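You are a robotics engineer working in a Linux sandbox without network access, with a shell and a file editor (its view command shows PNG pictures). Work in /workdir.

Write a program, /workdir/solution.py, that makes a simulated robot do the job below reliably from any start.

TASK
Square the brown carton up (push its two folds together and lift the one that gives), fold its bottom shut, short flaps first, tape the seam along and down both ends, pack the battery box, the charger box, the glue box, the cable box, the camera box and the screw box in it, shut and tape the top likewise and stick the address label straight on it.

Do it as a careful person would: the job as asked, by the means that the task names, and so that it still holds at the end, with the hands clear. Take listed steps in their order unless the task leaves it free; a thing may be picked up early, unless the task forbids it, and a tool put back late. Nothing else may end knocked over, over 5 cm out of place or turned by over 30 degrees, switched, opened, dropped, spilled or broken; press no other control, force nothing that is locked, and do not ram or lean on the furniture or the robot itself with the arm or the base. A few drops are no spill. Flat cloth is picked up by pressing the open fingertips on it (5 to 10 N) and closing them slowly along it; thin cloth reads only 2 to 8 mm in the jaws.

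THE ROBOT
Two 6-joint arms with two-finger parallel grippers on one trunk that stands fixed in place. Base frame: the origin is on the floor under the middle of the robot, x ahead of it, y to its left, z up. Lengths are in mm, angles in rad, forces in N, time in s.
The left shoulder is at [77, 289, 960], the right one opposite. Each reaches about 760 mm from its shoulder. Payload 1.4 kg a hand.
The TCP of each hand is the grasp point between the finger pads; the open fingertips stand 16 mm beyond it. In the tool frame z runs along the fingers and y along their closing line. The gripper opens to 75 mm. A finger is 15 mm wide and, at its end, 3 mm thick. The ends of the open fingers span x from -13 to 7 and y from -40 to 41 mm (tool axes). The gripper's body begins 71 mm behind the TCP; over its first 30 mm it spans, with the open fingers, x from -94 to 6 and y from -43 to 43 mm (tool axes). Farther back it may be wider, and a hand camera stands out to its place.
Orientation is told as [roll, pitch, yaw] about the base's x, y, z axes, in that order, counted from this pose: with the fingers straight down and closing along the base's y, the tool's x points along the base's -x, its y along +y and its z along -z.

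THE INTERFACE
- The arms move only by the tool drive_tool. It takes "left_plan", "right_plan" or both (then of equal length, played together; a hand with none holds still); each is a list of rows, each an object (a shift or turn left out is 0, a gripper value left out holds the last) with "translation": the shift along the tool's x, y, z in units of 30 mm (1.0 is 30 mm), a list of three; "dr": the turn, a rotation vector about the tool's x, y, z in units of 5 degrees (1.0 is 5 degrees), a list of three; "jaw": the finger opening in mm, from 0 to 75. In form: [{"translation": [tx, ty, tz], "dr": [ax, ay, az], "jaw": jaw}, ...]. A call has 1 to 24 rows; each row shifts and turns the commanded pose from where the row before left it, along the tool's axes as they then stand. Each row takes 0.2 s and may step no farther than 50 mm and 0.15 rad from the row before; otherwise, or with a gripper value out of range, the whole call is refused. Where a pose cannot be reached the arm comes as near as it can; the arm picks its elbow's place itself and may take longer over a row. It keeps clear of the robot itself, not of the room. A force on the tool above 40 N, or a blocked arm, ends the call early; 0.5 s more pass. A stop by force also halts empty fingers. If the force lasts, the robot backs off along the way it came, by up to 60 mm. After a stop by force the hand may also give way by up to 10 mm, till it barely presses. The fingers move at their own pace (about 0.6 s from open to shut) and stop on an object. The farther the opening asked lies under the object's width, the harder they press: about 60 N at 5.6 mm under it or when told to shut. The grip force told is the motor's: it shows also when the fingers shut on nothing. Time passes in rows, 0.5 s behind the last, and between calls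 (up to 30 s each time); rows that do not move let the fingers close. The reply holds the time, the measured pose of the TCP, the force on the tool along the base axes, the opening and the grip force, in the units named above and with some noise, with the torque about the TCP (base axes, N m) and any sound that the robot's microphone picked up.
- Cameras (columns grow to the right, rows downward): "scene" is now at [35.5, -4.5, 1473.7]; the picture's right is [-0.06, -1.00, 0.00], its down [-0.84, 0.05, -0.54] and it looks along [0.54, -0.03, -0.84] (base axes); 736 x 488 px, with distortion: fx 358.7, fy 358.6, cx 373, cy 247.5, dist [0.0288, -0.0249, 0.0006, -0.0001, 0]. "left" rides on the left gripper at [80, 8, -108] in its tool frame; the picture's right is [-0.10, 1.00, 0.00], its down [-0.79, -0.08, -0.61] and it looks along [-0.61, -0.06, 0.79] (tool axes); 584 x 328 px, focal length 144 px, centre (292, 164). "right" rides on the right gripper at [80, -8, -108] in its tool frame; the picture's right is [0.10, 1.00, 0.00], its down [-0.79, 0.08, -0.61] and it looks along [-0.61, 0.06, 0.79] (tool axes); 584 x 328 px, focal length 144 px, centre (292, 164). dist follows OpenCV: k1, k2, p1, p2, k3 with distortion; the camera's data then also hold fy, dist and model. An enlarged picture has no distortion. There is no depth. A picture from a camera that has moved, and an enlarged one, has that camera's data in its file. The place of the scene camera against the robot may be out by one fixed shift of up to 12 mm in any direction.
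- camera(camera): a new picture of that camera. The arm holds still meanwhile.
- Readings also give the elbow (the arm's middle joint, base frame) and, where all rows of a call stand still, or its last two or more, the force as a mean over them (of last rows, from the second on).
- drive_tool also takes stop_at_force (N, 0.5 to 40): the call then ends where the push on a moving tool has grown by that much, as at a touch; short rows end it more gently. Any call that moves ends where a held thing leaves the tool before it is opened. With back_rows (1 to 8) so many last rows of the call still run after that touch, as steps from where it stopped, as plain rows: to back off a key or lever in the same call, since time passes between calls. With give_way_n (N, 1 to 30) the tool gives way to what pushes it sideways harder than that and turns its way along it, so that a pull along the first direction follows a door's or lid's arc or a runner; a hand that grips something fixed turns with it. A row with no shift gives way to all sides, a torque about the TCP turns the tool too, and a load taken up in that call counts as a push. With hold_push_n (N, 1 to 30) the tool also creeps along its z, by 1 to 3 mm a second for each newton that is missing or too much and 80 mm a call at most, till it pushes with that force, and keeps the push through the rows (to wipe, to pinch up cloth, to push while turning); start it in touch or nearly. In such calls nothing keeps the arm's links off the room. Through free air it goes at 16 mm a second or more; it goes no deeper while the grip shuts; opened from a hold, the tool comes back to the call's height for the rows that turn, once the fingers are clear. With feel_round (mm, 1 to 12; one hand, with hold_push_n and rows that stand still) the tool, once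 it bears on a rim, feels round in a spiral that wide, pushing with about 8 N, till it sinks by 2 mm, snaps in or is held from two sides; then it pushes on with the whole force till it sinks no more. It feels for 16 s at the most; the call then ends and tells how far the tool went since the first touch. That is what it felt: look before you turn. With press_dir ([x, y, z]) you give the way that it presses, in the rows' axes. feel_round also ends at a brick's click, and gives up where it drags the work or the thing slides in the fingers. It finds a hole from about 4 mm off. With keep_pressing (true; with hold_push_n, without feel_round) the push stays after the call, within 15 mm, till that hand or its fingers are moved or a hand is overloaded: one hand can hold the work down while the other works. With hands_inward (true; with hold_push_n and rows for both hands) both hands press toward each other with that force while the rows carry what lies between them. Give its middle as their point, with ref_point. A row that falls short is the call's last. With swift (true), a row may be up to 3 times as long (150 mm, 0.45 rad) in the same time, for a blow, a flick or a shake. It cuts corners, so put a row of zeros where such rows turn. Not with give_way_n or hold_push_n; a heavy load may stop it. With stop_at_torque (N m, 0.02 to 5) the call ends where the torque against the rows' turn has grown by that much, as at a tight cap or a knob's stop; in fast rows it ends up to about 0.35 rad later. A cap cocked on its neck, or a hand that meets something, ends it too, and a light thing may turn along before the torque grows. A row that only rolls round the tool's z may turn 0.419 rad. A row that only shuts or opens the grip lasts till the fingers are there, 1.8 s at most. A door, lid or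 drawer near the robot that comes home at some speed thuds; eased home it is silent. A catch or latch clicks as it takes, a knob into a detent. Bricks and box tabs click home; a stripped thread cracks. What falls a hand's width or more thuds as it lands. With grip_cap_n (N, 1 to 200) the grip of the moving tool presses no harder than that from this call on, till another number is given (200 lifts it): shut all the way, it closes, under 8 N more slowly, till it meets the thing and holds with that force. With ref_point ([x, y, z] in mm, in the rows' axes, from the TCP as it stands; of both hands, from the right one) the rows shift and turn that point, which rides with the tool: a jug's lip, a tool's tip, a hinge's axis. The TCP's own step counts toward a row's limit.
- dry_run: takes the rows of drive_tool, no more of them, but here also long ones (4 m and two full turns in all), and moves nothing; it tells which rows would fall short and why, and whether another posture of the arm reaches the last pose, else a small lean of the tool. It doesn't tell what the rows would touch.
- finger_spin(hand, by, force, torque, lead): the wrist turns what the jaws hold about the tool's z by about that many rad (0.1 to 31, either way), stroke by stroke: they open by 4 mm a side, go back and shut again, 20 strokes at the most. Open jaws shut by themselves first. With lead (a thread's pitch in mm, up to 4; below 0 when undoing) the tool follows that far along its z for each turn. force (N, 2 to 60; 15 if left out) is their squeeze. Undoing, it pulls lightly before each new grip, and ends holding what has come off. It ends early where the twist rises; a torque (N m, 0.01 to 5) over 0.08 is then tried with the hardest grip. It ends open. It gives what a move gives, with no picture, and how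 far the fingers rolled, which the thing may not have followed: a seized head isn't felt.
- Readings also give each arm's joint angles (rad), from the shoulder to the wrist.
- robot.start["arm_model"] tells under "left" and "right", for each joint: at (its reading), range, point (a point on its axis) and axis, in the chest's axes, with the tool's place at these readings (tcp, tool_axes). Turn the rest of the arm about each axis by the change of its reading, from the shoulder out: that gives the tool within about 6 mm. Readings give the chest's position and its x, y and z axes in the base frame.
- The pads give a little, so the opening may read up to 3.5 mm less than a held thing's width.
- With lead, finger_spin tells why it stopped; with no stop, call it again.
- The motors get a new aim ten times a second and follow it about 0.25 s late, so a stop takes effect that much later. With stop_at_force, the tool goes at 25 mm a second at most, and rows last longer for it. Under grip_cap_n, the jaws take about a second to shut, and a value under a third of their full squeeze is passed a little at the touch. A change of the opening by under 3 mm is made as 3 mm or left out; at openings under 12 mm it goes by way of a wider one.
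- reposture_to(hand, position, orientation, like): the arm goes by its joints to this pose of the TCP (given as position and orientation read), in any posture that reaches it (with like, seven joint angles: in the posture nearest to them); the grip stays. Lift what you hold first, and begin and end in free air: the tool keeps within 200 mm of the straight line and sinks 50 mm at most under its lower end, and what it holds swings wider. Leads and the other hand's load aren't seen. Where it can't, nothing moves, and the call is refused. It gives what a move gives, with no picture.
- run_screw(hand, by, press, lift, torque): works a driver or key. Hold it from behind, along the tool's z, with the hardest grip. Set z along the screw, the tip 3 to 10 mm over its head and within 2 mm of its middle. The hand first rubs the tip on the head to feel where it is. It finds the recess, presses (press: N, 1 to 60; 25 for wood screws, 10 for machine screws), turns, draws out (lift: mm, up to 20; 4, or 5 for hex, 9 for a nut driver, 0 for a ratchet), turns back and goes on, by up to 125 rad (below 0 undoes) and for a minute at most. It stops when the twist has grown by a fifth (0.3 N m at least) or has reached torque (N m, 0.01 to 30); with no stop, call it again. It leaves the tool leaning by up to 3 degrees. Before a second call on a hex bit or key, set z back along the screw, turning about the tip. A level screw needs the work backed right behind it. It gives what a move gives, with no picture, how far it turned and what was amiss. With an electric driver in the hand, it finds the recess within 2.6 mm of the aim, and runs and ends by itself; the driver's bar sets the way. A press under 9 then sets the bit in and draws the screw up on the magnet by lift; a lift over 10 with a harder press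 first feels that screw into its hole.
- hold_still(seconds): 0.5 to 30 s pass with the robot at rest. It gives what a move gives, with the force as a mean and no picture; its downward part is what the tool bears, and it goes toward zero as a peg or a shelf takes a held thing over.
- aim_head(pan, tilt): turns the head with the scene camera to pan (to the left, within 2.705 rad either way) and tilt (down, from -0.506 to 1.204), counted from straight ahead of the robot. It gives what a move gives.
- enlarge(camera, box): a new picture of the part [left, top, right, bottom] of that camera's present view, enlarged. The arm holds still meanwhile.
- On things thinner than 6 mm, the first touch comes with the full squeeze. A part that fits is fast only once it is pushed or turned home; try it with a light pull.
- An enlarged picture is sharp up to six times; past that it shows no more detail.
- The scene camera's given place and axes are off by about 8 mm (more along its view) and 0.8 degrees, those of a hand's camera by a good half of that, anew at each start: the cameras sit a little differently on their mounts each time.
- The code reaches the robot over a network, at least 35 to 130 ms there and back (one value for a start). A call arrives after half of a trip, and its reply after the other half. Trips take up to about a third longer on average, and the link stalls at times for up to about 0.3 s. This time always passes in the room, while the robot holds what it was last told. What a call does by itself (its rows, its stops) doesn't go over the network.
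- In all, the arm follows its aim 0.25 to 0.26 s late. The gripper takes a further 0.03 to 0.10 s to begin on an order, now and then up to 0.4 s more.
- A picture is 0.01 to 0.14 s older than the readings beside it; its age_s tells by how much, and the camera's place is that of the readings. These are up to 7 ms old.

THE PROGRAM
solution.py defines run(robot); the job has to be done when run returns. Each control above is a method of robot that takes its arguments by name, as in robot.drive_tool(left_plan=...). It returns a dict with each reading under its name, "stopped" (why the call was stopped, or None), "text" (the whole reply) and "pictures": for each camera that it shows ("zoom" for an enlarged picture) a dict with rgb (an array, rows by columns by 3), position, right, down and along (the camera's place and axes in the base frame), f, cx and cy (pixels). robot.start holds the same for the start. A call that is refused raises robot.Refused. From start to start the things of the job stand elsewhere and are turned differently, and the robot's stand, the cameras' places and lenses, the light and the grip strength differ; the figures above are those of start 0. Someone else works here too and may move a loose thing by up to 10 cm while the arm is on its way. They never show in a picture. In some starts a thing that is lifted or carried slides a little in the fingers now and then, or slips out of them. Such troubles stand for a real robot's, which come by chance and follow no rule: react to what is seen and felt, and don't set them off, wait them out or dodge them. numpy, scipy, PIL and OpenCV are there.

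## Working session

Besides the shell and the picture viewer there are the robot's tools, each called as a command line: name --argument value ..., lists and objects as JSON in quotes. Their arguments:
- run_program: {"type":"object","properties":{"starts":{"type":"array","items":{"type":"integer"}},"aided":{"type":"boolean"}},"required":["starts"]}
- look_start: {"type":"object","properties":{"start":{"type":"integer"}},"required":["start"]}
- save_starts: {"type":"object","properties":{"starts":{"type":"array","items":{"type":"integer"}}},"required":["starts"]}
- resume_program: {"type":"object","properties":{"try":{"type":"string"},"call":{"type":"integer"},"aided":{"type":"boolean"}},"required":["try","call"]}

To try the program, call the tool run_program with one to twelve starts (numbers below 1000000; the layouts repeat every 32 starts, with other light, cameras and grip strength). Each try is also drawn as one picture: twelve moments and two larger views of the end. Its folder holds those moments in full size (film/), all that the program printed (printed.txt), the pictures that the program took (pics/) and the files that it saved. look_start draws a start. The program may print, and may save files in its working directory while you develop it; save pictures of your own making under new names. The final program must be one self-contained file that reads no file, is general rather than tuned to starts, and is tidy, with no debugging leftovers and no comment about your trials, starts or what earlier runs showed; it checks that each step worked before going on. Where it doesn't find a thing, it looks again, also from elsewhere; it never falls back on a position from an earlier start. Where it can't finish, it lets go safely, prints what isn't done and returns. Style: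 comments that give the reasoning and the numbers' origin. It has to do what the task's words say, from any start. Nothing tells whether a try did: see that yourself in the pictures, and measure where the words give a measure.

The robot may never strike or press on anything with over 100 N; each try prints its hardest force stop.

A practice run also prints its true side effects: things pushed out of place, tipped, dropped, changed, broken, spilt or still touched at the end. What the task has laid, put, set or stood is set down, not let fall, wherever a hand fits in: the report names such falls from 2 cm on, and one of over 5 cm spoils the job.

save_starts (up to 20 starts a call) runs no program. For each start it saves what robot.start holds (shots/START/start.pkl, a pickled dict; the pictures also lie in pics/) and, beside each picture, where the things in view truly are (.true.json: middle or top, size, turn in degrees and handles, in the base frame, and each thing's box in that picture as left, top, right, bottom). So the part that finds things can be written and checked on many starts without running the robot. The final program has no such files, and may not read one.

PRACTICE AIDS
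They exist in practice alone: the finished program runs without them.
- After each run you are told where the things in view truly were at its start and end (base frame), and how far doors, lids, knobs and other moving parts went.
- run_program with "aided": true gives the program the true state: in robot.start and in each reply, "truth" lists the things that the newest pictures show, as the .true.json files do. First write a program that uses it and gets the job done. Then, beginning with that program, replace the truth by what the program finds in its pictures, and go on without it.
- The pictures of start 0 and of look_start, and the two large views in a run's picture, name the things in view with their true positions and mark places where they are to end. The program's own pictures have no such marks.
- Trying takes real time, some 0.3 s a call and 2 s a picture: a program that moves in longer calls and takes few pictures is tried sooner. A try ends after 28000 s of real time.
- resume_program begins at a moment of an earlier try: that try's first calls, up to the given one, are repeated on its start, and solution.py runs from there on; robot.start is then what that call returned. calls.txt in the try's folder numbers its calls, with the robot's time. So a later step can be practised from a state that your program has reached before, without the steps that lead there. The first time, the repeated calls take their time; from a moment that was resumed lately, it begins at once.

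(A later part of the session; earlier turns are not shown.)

```bash
cd /workdir; ls runs/102_start0/ runs/102_start0/film runs/102_start0/pics | head -80 | tr '\n' ' '; sed -n 164,231p src/plan.py
```

```text
runs/102_start0/: calls.txt film film.png log.txt pics printed.txt rec.pkl solution.py  runs/102_start0/film: 00_0s.png 01_80s.png 02_134s.png 03_276s.png 04_417s.png 05_702s.png 06_758s.png 07_804s.png 08_828s.png 09_856s.png 10_879s.png 11_907s.png  runs/102_start0/pics: 000_left.json 000_left.png 000_right.json 000_right.png 000_scene.json 000_scene.png 007_scene.json 007_scene.png 008_zoom.json 008_zoom.png 009_zoom.json 009_zoom.png 012_left.json 012_left.png 014_left.json 014_left.png 017_left.json 017_left.png 019_left.json 019_left.png 022_left.json 022_left.png 024_left.json 024_left.png 027_left.json 027_left.png 029_left.json 029_left.png 033_right.json 033_right.png 036_right.json 036_right.png 038_right.json 038_right.png 041_right.json 041_right.png 043_right.json 043_right.png 046_right.json 046_right.png 049_right.json 049_right.png 051_right.json 051_right.png 056_left.json 056_left.png 074_left.json 074_left.png 077_left.json 077_left.png 097_left.json 097_left.png 099_left.json 099_left.png 108_left.json         self.keep_out = np.vstack([self.keep_out, *map(flat_footprint, swept(stops))])
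        return stops

    def grasp_room(self, name, state, grasp, blocks):
        """The rating of a grasp on a thing at this place, with the fingers open, and of the pose above it. Grasps like
        one that has missed are rated lower."""
        hand, pose = hand_for(name), compose(frame_of(name, state), grasp)
        jaw = width_in(name, grasp) + 14
        misses = sum(np.all(np.array(apart(pose, missed)) < 15) for missed in self.missed)
        # If they can, the hand's body and camera stay 12 mm over the table: so thick is the flat carton.
        mark = min(1 - 0.5 * misses, 1 + (80 - jaw) / 3, gap(carried_along(BODY_BALLS, pose), [TABLE_TOP]) / 8 - 0.5,
                   self.scene.room(hand, pose, blocks, jaw=min(jaw, 75), carried=EMPTY))
        return mark if mark < -1 else min(mark, self.scene.room(hand, shifted(pose, 55 * Z), blocks, jaw=min(jaw, 75), carried=EMPTY))

    def drawing(self, name):
        """The nearest place to which a fingertip can drag a box so that it is easy to take, the hand's lean, and their
        rating. On its way the box may nudge loose things by 25 mm."""
        scene, (length, width, _) = self.scene, BOXES[name]
        start, blocks, plain = scene.world[name], scene.blocks(name, "carton"), grasps_for(name)[:16]
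        loose = [(middle, K, half - (25, 25, -100)) for middle, K, half in map(scene.block_of, scene.on_table - {name, "label"})]

        def lean_for(end):
            return best_of((20, 35, 50, 60, 70), lambda lean: min(scene.room("left", drawing_pose(name, place, lean, above), blocks)
                                                                   for place in (start, end) for above in (0, 35)))

        def rating(end):
            swept = np.vstack([footprint(place, (-length / 2, length / 2), (-width / 2, width / 2)) for place in np.linspace(start, end, 7)[1:]])
            mark = min(0.5 + gap(swept, scene.fixtures()) / 8, 0.3 + gap(swept, loose) / 35, self.support(end, 50), (scene.world["table"][1][1] - 50 - end[1]) / 15)
            if mark < 0:
                return mark - 2
            return min(mark, lean_for(end)[1], best_of(plain, lambda grasp: self.grasp_room(name, end, grasp, blocks))[1])

        end, mark = best_of([start + far * vec(cos(way), sin(way), 0) for far in range(40, 241, 40) for way in range(0, 360, 10)], rating)
        return end, lean_for(end)[0], mark

    def out_of_the_way(self, name, state):
        """The rating of a place for a box or the gun: below 0 in the way of the work, 0.3 or more outside it, the
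        more the better it can be taken upright when its turn comes."""
        mark = gap(self.keep_out, [self.scene.block_of(name, state)]) / 8
        if mark < 0.3:
            return mark - 0.3
        standing = (*on_table(self.packing, TABLE + 95), vec(HALF_WIDE + 8, HALF_LONG + 8, 95))
        blocks = self.scene.blocks(name, "carton") + [standing]
        return np.clip(0.5 + best_of(grasps_for(name, upright=True), lambda grasp: self.grasp_room(name, state, grasp, blocks))[1], 0.3, mark)

    def parking(self, name, grasp):
        """The best place for a thing that will be held with this grasp, and its rating."""
        (near, right), (_, left) = self.scene.world["table"]
        state, others = self.scene.world[name], self.scene.blocks(name)
        if name == "gun":
            options = places_near(state, np.arange(near + 60, 690, 30), np.arange(max(right + 110, -820), -330, 30), range(-10, 101, 15))
        else:
            # Filling up from the near left corner leaves the most room for the rest.
            corner = vec(near, min(left, 480), 0)
            options = places_near(corner, np.arange(near + 35, 560, 15), np.arange(corner[1] - 30, 0, -15), [0])
            options = [option + (0, 0, yaw) for option in options for yaw in (0, 180, -90, 90, -45, 135)]

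        def rating(option):
            middle, K, half = self.scene.block_of(name, option)
            extent = np.abs(K) @ half
            mark = 1.0 if name == "gun" else min(option[0] - extent[0] - near, left - option[1] - extent[1]) / 8
            if mark >= 0:
                mark = min(mark, (gap(footprint(option, (-half[0], half[0]), (-half[1], half[1])), others) - 12) / 10)
            if mark >= 0:
                mark = min(mark, self.grasp_room(name, option, grasp, others))
            return mark - 100 if mark < 0 else min(mark, self.out_of_the_way(name, option))

        return best_of(options, rating)
```

```bash
cd /workdir; python3 -c "
from PIL import Image
ims=[Image.open('runs/102_start0/film/'+n) for n in ('01_80s.png','02_134s.png','03_276s.png')]
print([i.size for i in ims])
w,h=ims[0].size
o=Image.new('RGB',(w*3,h))
for k,i in enumerate(ims): o.paste(i,(k*w,0))
o.thumbnail((1800,900)); o.save('tmp/t.png')"
```

```text
[(640, 400), (640, 400), (640, 400)]
```

View /workdir/tmp/t.png

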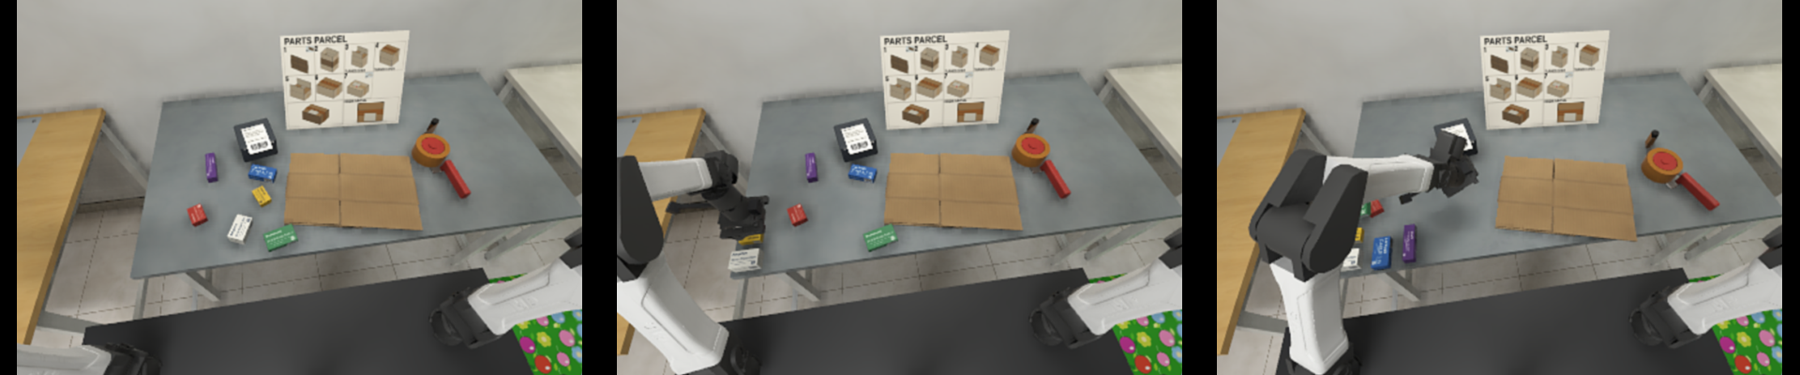

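```bash
cd /workdir; grep -n '^\[\(10[2-9]\|11[0-8]\)' runs/102_start0/log.txt | cut -c1-130; ls runs/102_start0/pics/*left.png | sed -n 10,22p | tr '\n' ' '; grep -n 'camera' runs/102_start0/calls.txt | sed -n 18,30p | cut -c1-100
```

```text
120:[102  171]    m11 l:[341  14 799] lag[4 2 1] P[0 0 0] w75 
121:[103  171]    FIT battery 1.00 [103] [344.5  15.9 -77.2] | true [346.0, 21.0, 749.0] -77.0 tilt 0 @103
122:[104  172]    m2 l:[342  14 772] lag[3 2 1] P[0 0 0] w75 
123:[105  173]    m1 l:[344  19 772] lag[ 0 -3  1] P[0 0 0] w75 
124:[106  174]    m1 l:[344  16 774] lag[ 0  0 -1] P[0 0 0] w75 
125:[107  176]    m4 l:[345  15 746] lag[ 0  1 -1] P[0 0 0] w75 
126:[108  177]    m1 l:[345  16 746] lag[ 0  0 -1] P[0 0 0] w51 
127:[109  178]    m1 l:[345  15 746] lag[ 0  1 -1] P[0 0 0] w51 
128:[110  179]    m5 l:[345  16 798] lag[-1  0  2] P[0 0 0] w51 
129:[110  179]   > put left [476. 365. -90.]
130:[111  184]    m18 l:[475 363 798] lag[1 2 2] P[0 0 0] w51 
131:[112  185]    m4 l:[474 363 762] lag[ 2  1 -3] P[0 0 0] w51 
132:[113  186]    m1 l:[474 364 762] lag[ 2  0 -3] P[0 0 0] w51 
133:[114  187]    m1 l:[476 365 763] lag[ 0  0 -3] P[0 0 0] w51 
134:[115  188]    m4 l:[476 365 761] lag[  0   0 -17] P[0 0 0] w51 
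135:[116  189]    m1 l:[493 369 750] lag[-17  -5  -7] P[0 0 0] w67 
136:[117  190]    m4 l:[475 368 798] lag[ 1 -4  0] P[0 0 0] w67 
137:[118  190]    FIT battery 0.58 [118] [476.7 358.2 -89.7] | true [479.0, 377.0, 764.0] -88.0 tilt 17 @118
138:[118  190]  > park gun
139:[118  190]   > take gun
runs/102_start0/pics/056_left.png runs/102_start0/pics/074_left.png runs/102_start0/pics/077_left.png runs/102_start0/pics/097_left.png runs/102_start0/pics/099_left.png runs/102_start0/pics/108_left.png runs/102_start0/pics/111_left.png runs/102_start0/pics/123_left.png runs/102_start0/pics/125_left.png runs/102_start0/pics/142_left.png runs/102_start0/pics/166_left.png runs/102_start0/pics/178_left.png runs/102_start0/pics/201_left.png 44:44 88.3 s camera
59:59 107.0 s camera
61:61 111.5 s camera
78:78 133.7 s camera
80:80 137.8 s camera
88:88 146.8 s camera
90:90 152.5 s camera
101:101 168.4 s camera
103:103 171.5 s camera
118:118 190.6 s camera
120:120 193.8 s camera
137:137 212.7 s camera
139:139 216.6 s camera
```

```bash
cd /workdir; python3 -c "
from PIL import Image
ims=[Image.open('runs/102_start0/pics/%s_left.png'%n) for n in ('099','111','123','125','142')]
w,h=ims[0].size
o=Image.new('RGB',(w*3,h*2))
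for k,i in enumerate(ims): o.paste(i,(k%3*w,k//3*h))
o.save('tmp/t.png')"
```

```text
(no output)
```

View /workdir/tmp/t.png

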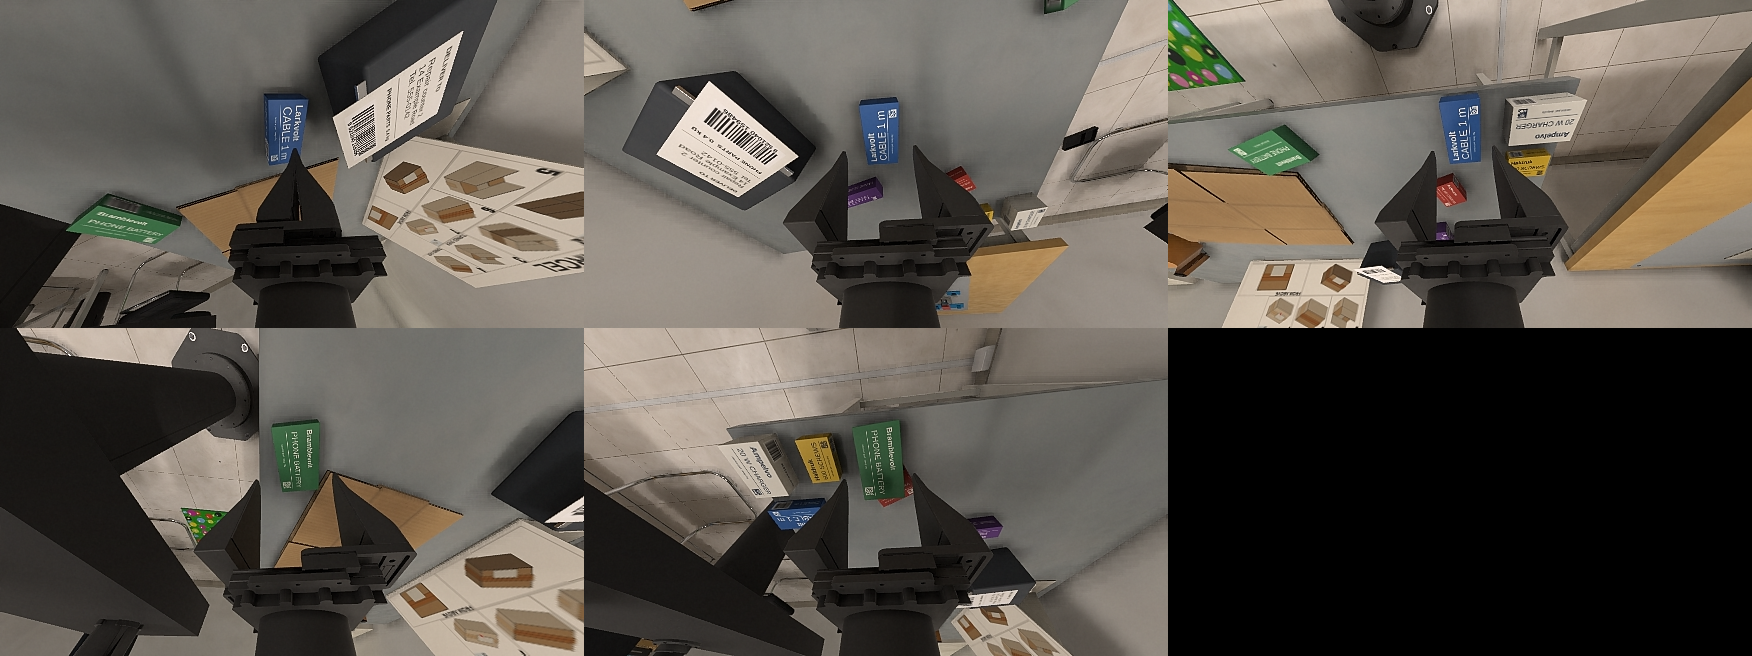

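```bash
cd /workdir; cat tmp/st.py; sed -n 1,238p src/bot.py
```

```text
"""exec: load(run, step[, k]) -> job with the recorded state at the start of that step"""
exec(open('/workdir/tmp/v2.py').read())
def load(run, step, k=0):
    rec=pickle.load(open(f'/workdir/runs/{run}/rec.pkl','rb'))
    class R:
        start=pickle.load(open(f'/workdir/shots/0/start.pkl','rb'))
        class Refused(Exception): pass
    job=Job(R); st=[x for x in rec['states'] if x[1]==step][k]
    world, arm, job.scene.on_table, job.scene.feeder, job.scene.grey, job.held, job.packed, job.gun_home, plan = pickle.loads(st[2])
    job.world.update(world); job.plan=Plan.__new__(Plan); vars(job.plan).update(plan or {}, scene=job.scene)
    for h in HANDS: vars(job.arms.arm[h]).update(arm[h])
    job.rec=rec
    return job
def parts(job,hand,pose,blocks,push=(0,0,0),jaw=0):
    arm=job.arms.arm[hand];q=arm.joints(*pose)
    if slack(q)<0: return f'slack {slack(q):.2f} q {None if q is None else np.round(q,2)}'
    q2=q+arm.bend(q,vec(*push))
    return f'slack {slack(q2):.2f} stand {gap_to_stand(hand,pose_for(hand,q2)):.0f} blocks {[round(gap(arm_balls(hand,pose,jaw),[b])) for b in blocks if gap(arm_balls(hand,pose,jaw),[b])<15]}'


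class Failed(Exception):
    """A step could not be done; the text says which."""


def blend(a, b, t):
    return a[0] + (b[0] - a[0]) * t, a[1] @ from_rotvec(rotvec(a[1].T @ b[1]) * t)


def apart(a, b):
    """Distance (mm) and angle (degrees) between two poses."""
    return float(np.linalg.norm(a[0] - b[0])), math.degrees(np.linalg.norm(rotvec(a[1].T @ b[1])))


# Each joint is a spring (N m per rad) with dry friction (the lag in rad at which it starts to move).
STIFFNESS = vec(80, 80, 80, 10, 10, 10)
EMPTY = np.zeros((0, 4))
TRIM_LIMIT = vec(20, 30, 30, 60, 60, 60) / 1000


def stiction(q):
    """The shoulder's friction grows with the load, that is with how far out the wrist is."""
    out = UPPER * math.sin(q[1]) + FORE * math.sin(q[1] + q[2] - FORE_BEND)
    return vec(4.5, 3.5 + 0.029 * abs(out), 9, 10, 9, 8) / 1000


class Arm:
    """One arm's wanted pose, and the command that makes the soft joints arrive there."""

    def __init__(self, hand, reply):
        self.hand = hand
        self.push = np.zeros(3)
        self.load = (0.0, np.zeros(3))
        self.point, self.carried = TIP, EMPTY
        self.zero, self.base = np.zeros(6), np.zeros(3)
        self.longest_lead = 78.0
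        self.restart(reply)

    def place(self, q):
        """Where the tool truly is at these joint readings."""
        p, R = pose_for(self.hand, q + self.zero)
        return p + self.base, R

    def joints(self, p, R):
        """The joint readings at which the tool truly has this pose."""
        q = joints_for(self.hand, p - self.base, R)
        return None if q is None else q - self.zero

    def calibrate(self, error):
        self.zero, self.base = np.radians(error[:6]), error[6:].copy()
        self.goal = self.place(self.q)

    def restart(self, reply):
        self.sent = read_pose(reply, self.hand)
        self.q = read_joints(reply, self.hand)
        self.goal = self.place(self.q)
        self.drag, self.trim, self.push = np.zeros(6), np.zeros((2, 6)), np.zeros(3)

    def lever(self, q, point):
        """Joint torques per newton along x, y and z at this point of the tool frame."""
        J = jacobian(self.hand, q)
        return J[:3].T + np.cross(J[3:].T, pose_for(self.hand, q)[1] @ point / 1000)

    def bend(self, q, push):
        """How far each joint's spring is wound up by the load and by a push at the working point. The robot takes an
        arm for blocked that stays 0.25 rad or 100 mm behind its command, so the push is kept a good way below that."""
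        wound = self.lever(q, self.load[1])[:, 2] * self.load[0] / STIFFNESS if self.load[0] else np.zeros(6)
        if np.any(push):
            pushing = self.lever(q, self.point) @ push / STIFFNESS
            wound += pushing / max(1, np.abs(pushing).max() / 0.18, apart(pose_for(self.hand, q), pose_for(self.hand, q + pushing))[0] / self.longest_lead)
        return wound

    def lead(self):
        """How far each joint's command runs ahead for friction; trim corrects it for either way."""
        return self.drag * stiction(self.q) + (self.trim[0] * (1 - self.drag) + self.trim[1] * (1 + self.drag)) / 2

    def command(self, pose, push):
        q = self.joints(*pose)
        if q is None:
            raise Failed(f"the {self.hand} hand cannot reach {np.round(pose[0])}")
        self.drag = np.clip(self.drag + (q - self.q) / 0.003, -1, 1)
        self.goal, self.q, self.push = pose, q, push
        # The robot refuses a command that comes too near its stand; the push is then made weaker.
        for share in (1, 0.8, 0.6, 0.4):
            command = pose_for(self.hand, np.clip(q + self.lead() + self.bend(q, share * push), LOW + 0.004, HIGH - 0.004))
            if not np.any(push) or gap_to_stand(self.hand, command) > 2:
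                break
        return command


class Arms:
    """Both arms, driven through absolute poses (position, orientation matrix) in the base frame."""

    def __init__(self, robot):
        self.robot = robot
        self.reply = robot.start
        self.arm = {h: Arm(h, robot.start) for h in HANDS}
        self.waiting = None

    def start_afresh(self):
        """The rows count from the commanded pose, which a stop leaves only roughly known. A move by the joints to
        where the hand is (a little off, if that is too near the robot's stand) makes it known again."""
        for hand, arm in self.arm.items():
            p, R = read_pose(self.reply, hand)
            for away in (0, 15, 40):
                with contextlib.suppress(self.robot.Refused):
                    self.reply = self.robot.reposture_to(hand=hand, position=(p + away * unit(X + Z)).tolist(),
                                                         orientation=self.reply[hand + "_orientation"], like=self.reply[hand + "_joint angles"])
                    p = p + away * unit(X + Z)
                    break
            arm.restart(self.reply)
            arm.sent = p, R

    def pose(self, hand):
        return self.arm[hand].place(read_joints(self.reply, hand))

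    def goal(self, hand):
        return self.arm[hand].goal

    def width(self, hand):
        return float(self.reply[hand + "_width"])

    def lag(self, hand):
        """How far the working point is short of its goal."""
        return self.spot(hand, self.goal(hand)) - self.spot(hand)

    def play(self, paths, jaw=None, push=None, **options):
        """One pose a row for each hand, while the push (N) ramps to the given one."""
        count = len(next(iter(paths.values())))
        ramps = {h: (self.arm[h].push, np.array((push or {}).get(h, self.arm[h].push), float)) for h in paths}
        commands = self.waiting or [{h: self.arm[h].sent for h in paths}]
        for i in range(count):
            a = commands[-1]
            b = {h: self.arm[h].command(paths[h][i], f0 + (f1 - f0) * (i + 1) / count) for h, (f0, f1) in ramps.items()}
            # A row may be 50 mm and 8.6 degrees at most.
            n = max(1, *(math.ceil(max(d / 48, t / 8.4)) for d, t in (apart(a[h], b[h]) for h in paths)))
            commands += [{h: blend(a[h], b[h], (k + 1) / n) for h in paths} for k in range(n)]
        if not self.waiting:
            self.send_all(commands, jaw or {}, options)

    @contextlib.contextmanager
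    def without_pause(self):
        """The moves of both hands that are made within are sent together."""
        commands = self.waiting = [both(lambda hand: self.arm[hand].sent)]
        try:
            yield
        finally:
            self.waiting = None
        self.send_all(commands, {}, {})

    def send_all(self, commands, jaw, options):
        for first in range(0, len(commands) - 1, 24):
            self.send(commands[first:first + 25], jaw, options)

    def send(self, commands, jaw, options):
        """One call, from the first of these commands through the others."""
        plans = {}
        for hand in commands[0]:
            steps = [compose(inverse(a[hand]), b[hand]) for a, b in zip(commands, commands[1:])]
            plans[hand + "_plan"] = [{"translation": (p / 30).tolist(), "dr": (np.degrees(rotvec(R)) / 5).tolist()} for p, R in steps]
            if hand in jaw:
                plans[hand + "_plan"][0]["jaw"] = float(jaw[hand])
            self.arm[hand].sent = commands[-1][hand]
        self.reply = self.robot.drive_tool(**plans, **options)
        trouble = self.reply["stopped"] or " ".join(str(value) for key, value in self.reply.items() if "out of reach" in key)
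        if trouble:
            for hand in commands[0]:
                if "blocked" in trouble and hand in trouble:
                    self.arm[hand].longest_lead -= 5
            self.start_afresh()
            raise Failed(f"a move was cut short ({trouble})")

    def follow(self, ways, step=30.0, swing=7.0, rows=1, **options):
        """Go straight from pose to pose, at most step mm and swing degrees a row; hands keep in step."""
        paths = {h: [] for h in ways}
        last = {h: self.goal(h) for h in ways}
        for i in range(len(next(iter(ways.values())))):
            n = max(rows, *(math.ceil(max(d / step, t / swing) - 1e-6) for d, t in (apart(last[h], w[i]) for h, w in ways.items())))
            for h, w in ways.items():
                paths[h] += [blend(last[h], w[i], (k + 1) / n) for k in range(n)]
                last[h] = w[i]
        self.play(paths, **options)

    def line(self, hand, pose, jaw=None, push=None, **options):
        self.follow({hand: [pose]}, jaw=None if jaw is None else {hand: jaw},
                    push=None if push is None else {hand: push}, **options)

    def together(self, pose_of, push_of=None, **options):
        """Both hands go straight to their poses; pose and push are functions of the hand."""
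        self.follow(both(lambda hand: [pose_of(hand)]), push=push_of and both(push_of), **options)

    def shift(self, hand, by, **options):
        self.line(hand, shifted(self.goal(hand), by), **options)

    def arc(self, hand, stops, pace=1.0):
        """The poses, a row apart, as the joints turn evenly from one of these joint readings to the next."""
        path = []
        for a, b in zip(stops, stops[1:]):
            for n in itertools.count(max(1, int(np.abs(b - a).max() / 0.15))):
                leg = [self.arm[hand].place(a + (b - a) * k / n) for k in range(n + 1)]
                if all(d < 38 * pace and t < 7.2 * pace for d, t in map(apart, leg, leg[1:])):
                    break
            path += leg[1:]
        return path

    def settle(self, *hands, within=1.5, tries=4):
        """In free air: lead each joint on by what it still lacks."""
        for _ in range(tries):
            off = [h for h in hands if np.any(np.array(apart(self.pose(h), self.goal(h))) > (within, max(0.6, within / 2)))]
            if not off:
                return
            for hand in off:
                arm = self.arm[hand]
                lack = arm.q - read_joints(self.reply, hand)
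                lack[np.abs(lack) < (0.0015, 0.0015, 0.0015, 0.003, 0.003, 0.005)] = 0
                arm.trim = np.clip(arm.trim + lack * np.array([arm.drag < -0.9, arm.drag > 0.9]), -TRIM_LIMIT, TRIM_LIMIT)
                arm.drag = np.where(lack != 0, np.sign(lack), arm.drag)
            self.play({h: [self.goal(h)] for h in off})

    def spot(self, hand, pose=None):
        """Where the working point (fingertip, roller) is, now or at the given pose."""
        p, R = pose or self.pose(hand)
        return p + R @ self.arm[hand].point

    def bear(self, hand, pose, push, **options):
        """Press down on something. The goal then goes to the height at which the hand has come to rest, so that it
        presses with just that push."""
        self.line(hand, pose, push=push, **options)
        for _ in range(2):
            self.shift(hand, -np.clip(self.lag(hand)[2], -8, 8) * Z, rows=2)

    def hold(self, seconds):
        self.reply = self.robot.hold_still(seconds=seconds)

    def grip(self, hand, jaw, **options):
        self.play({hand: [self.goal(hand)]}, jaw={hand: jaw}, **options)
        return self.width(hand)
```

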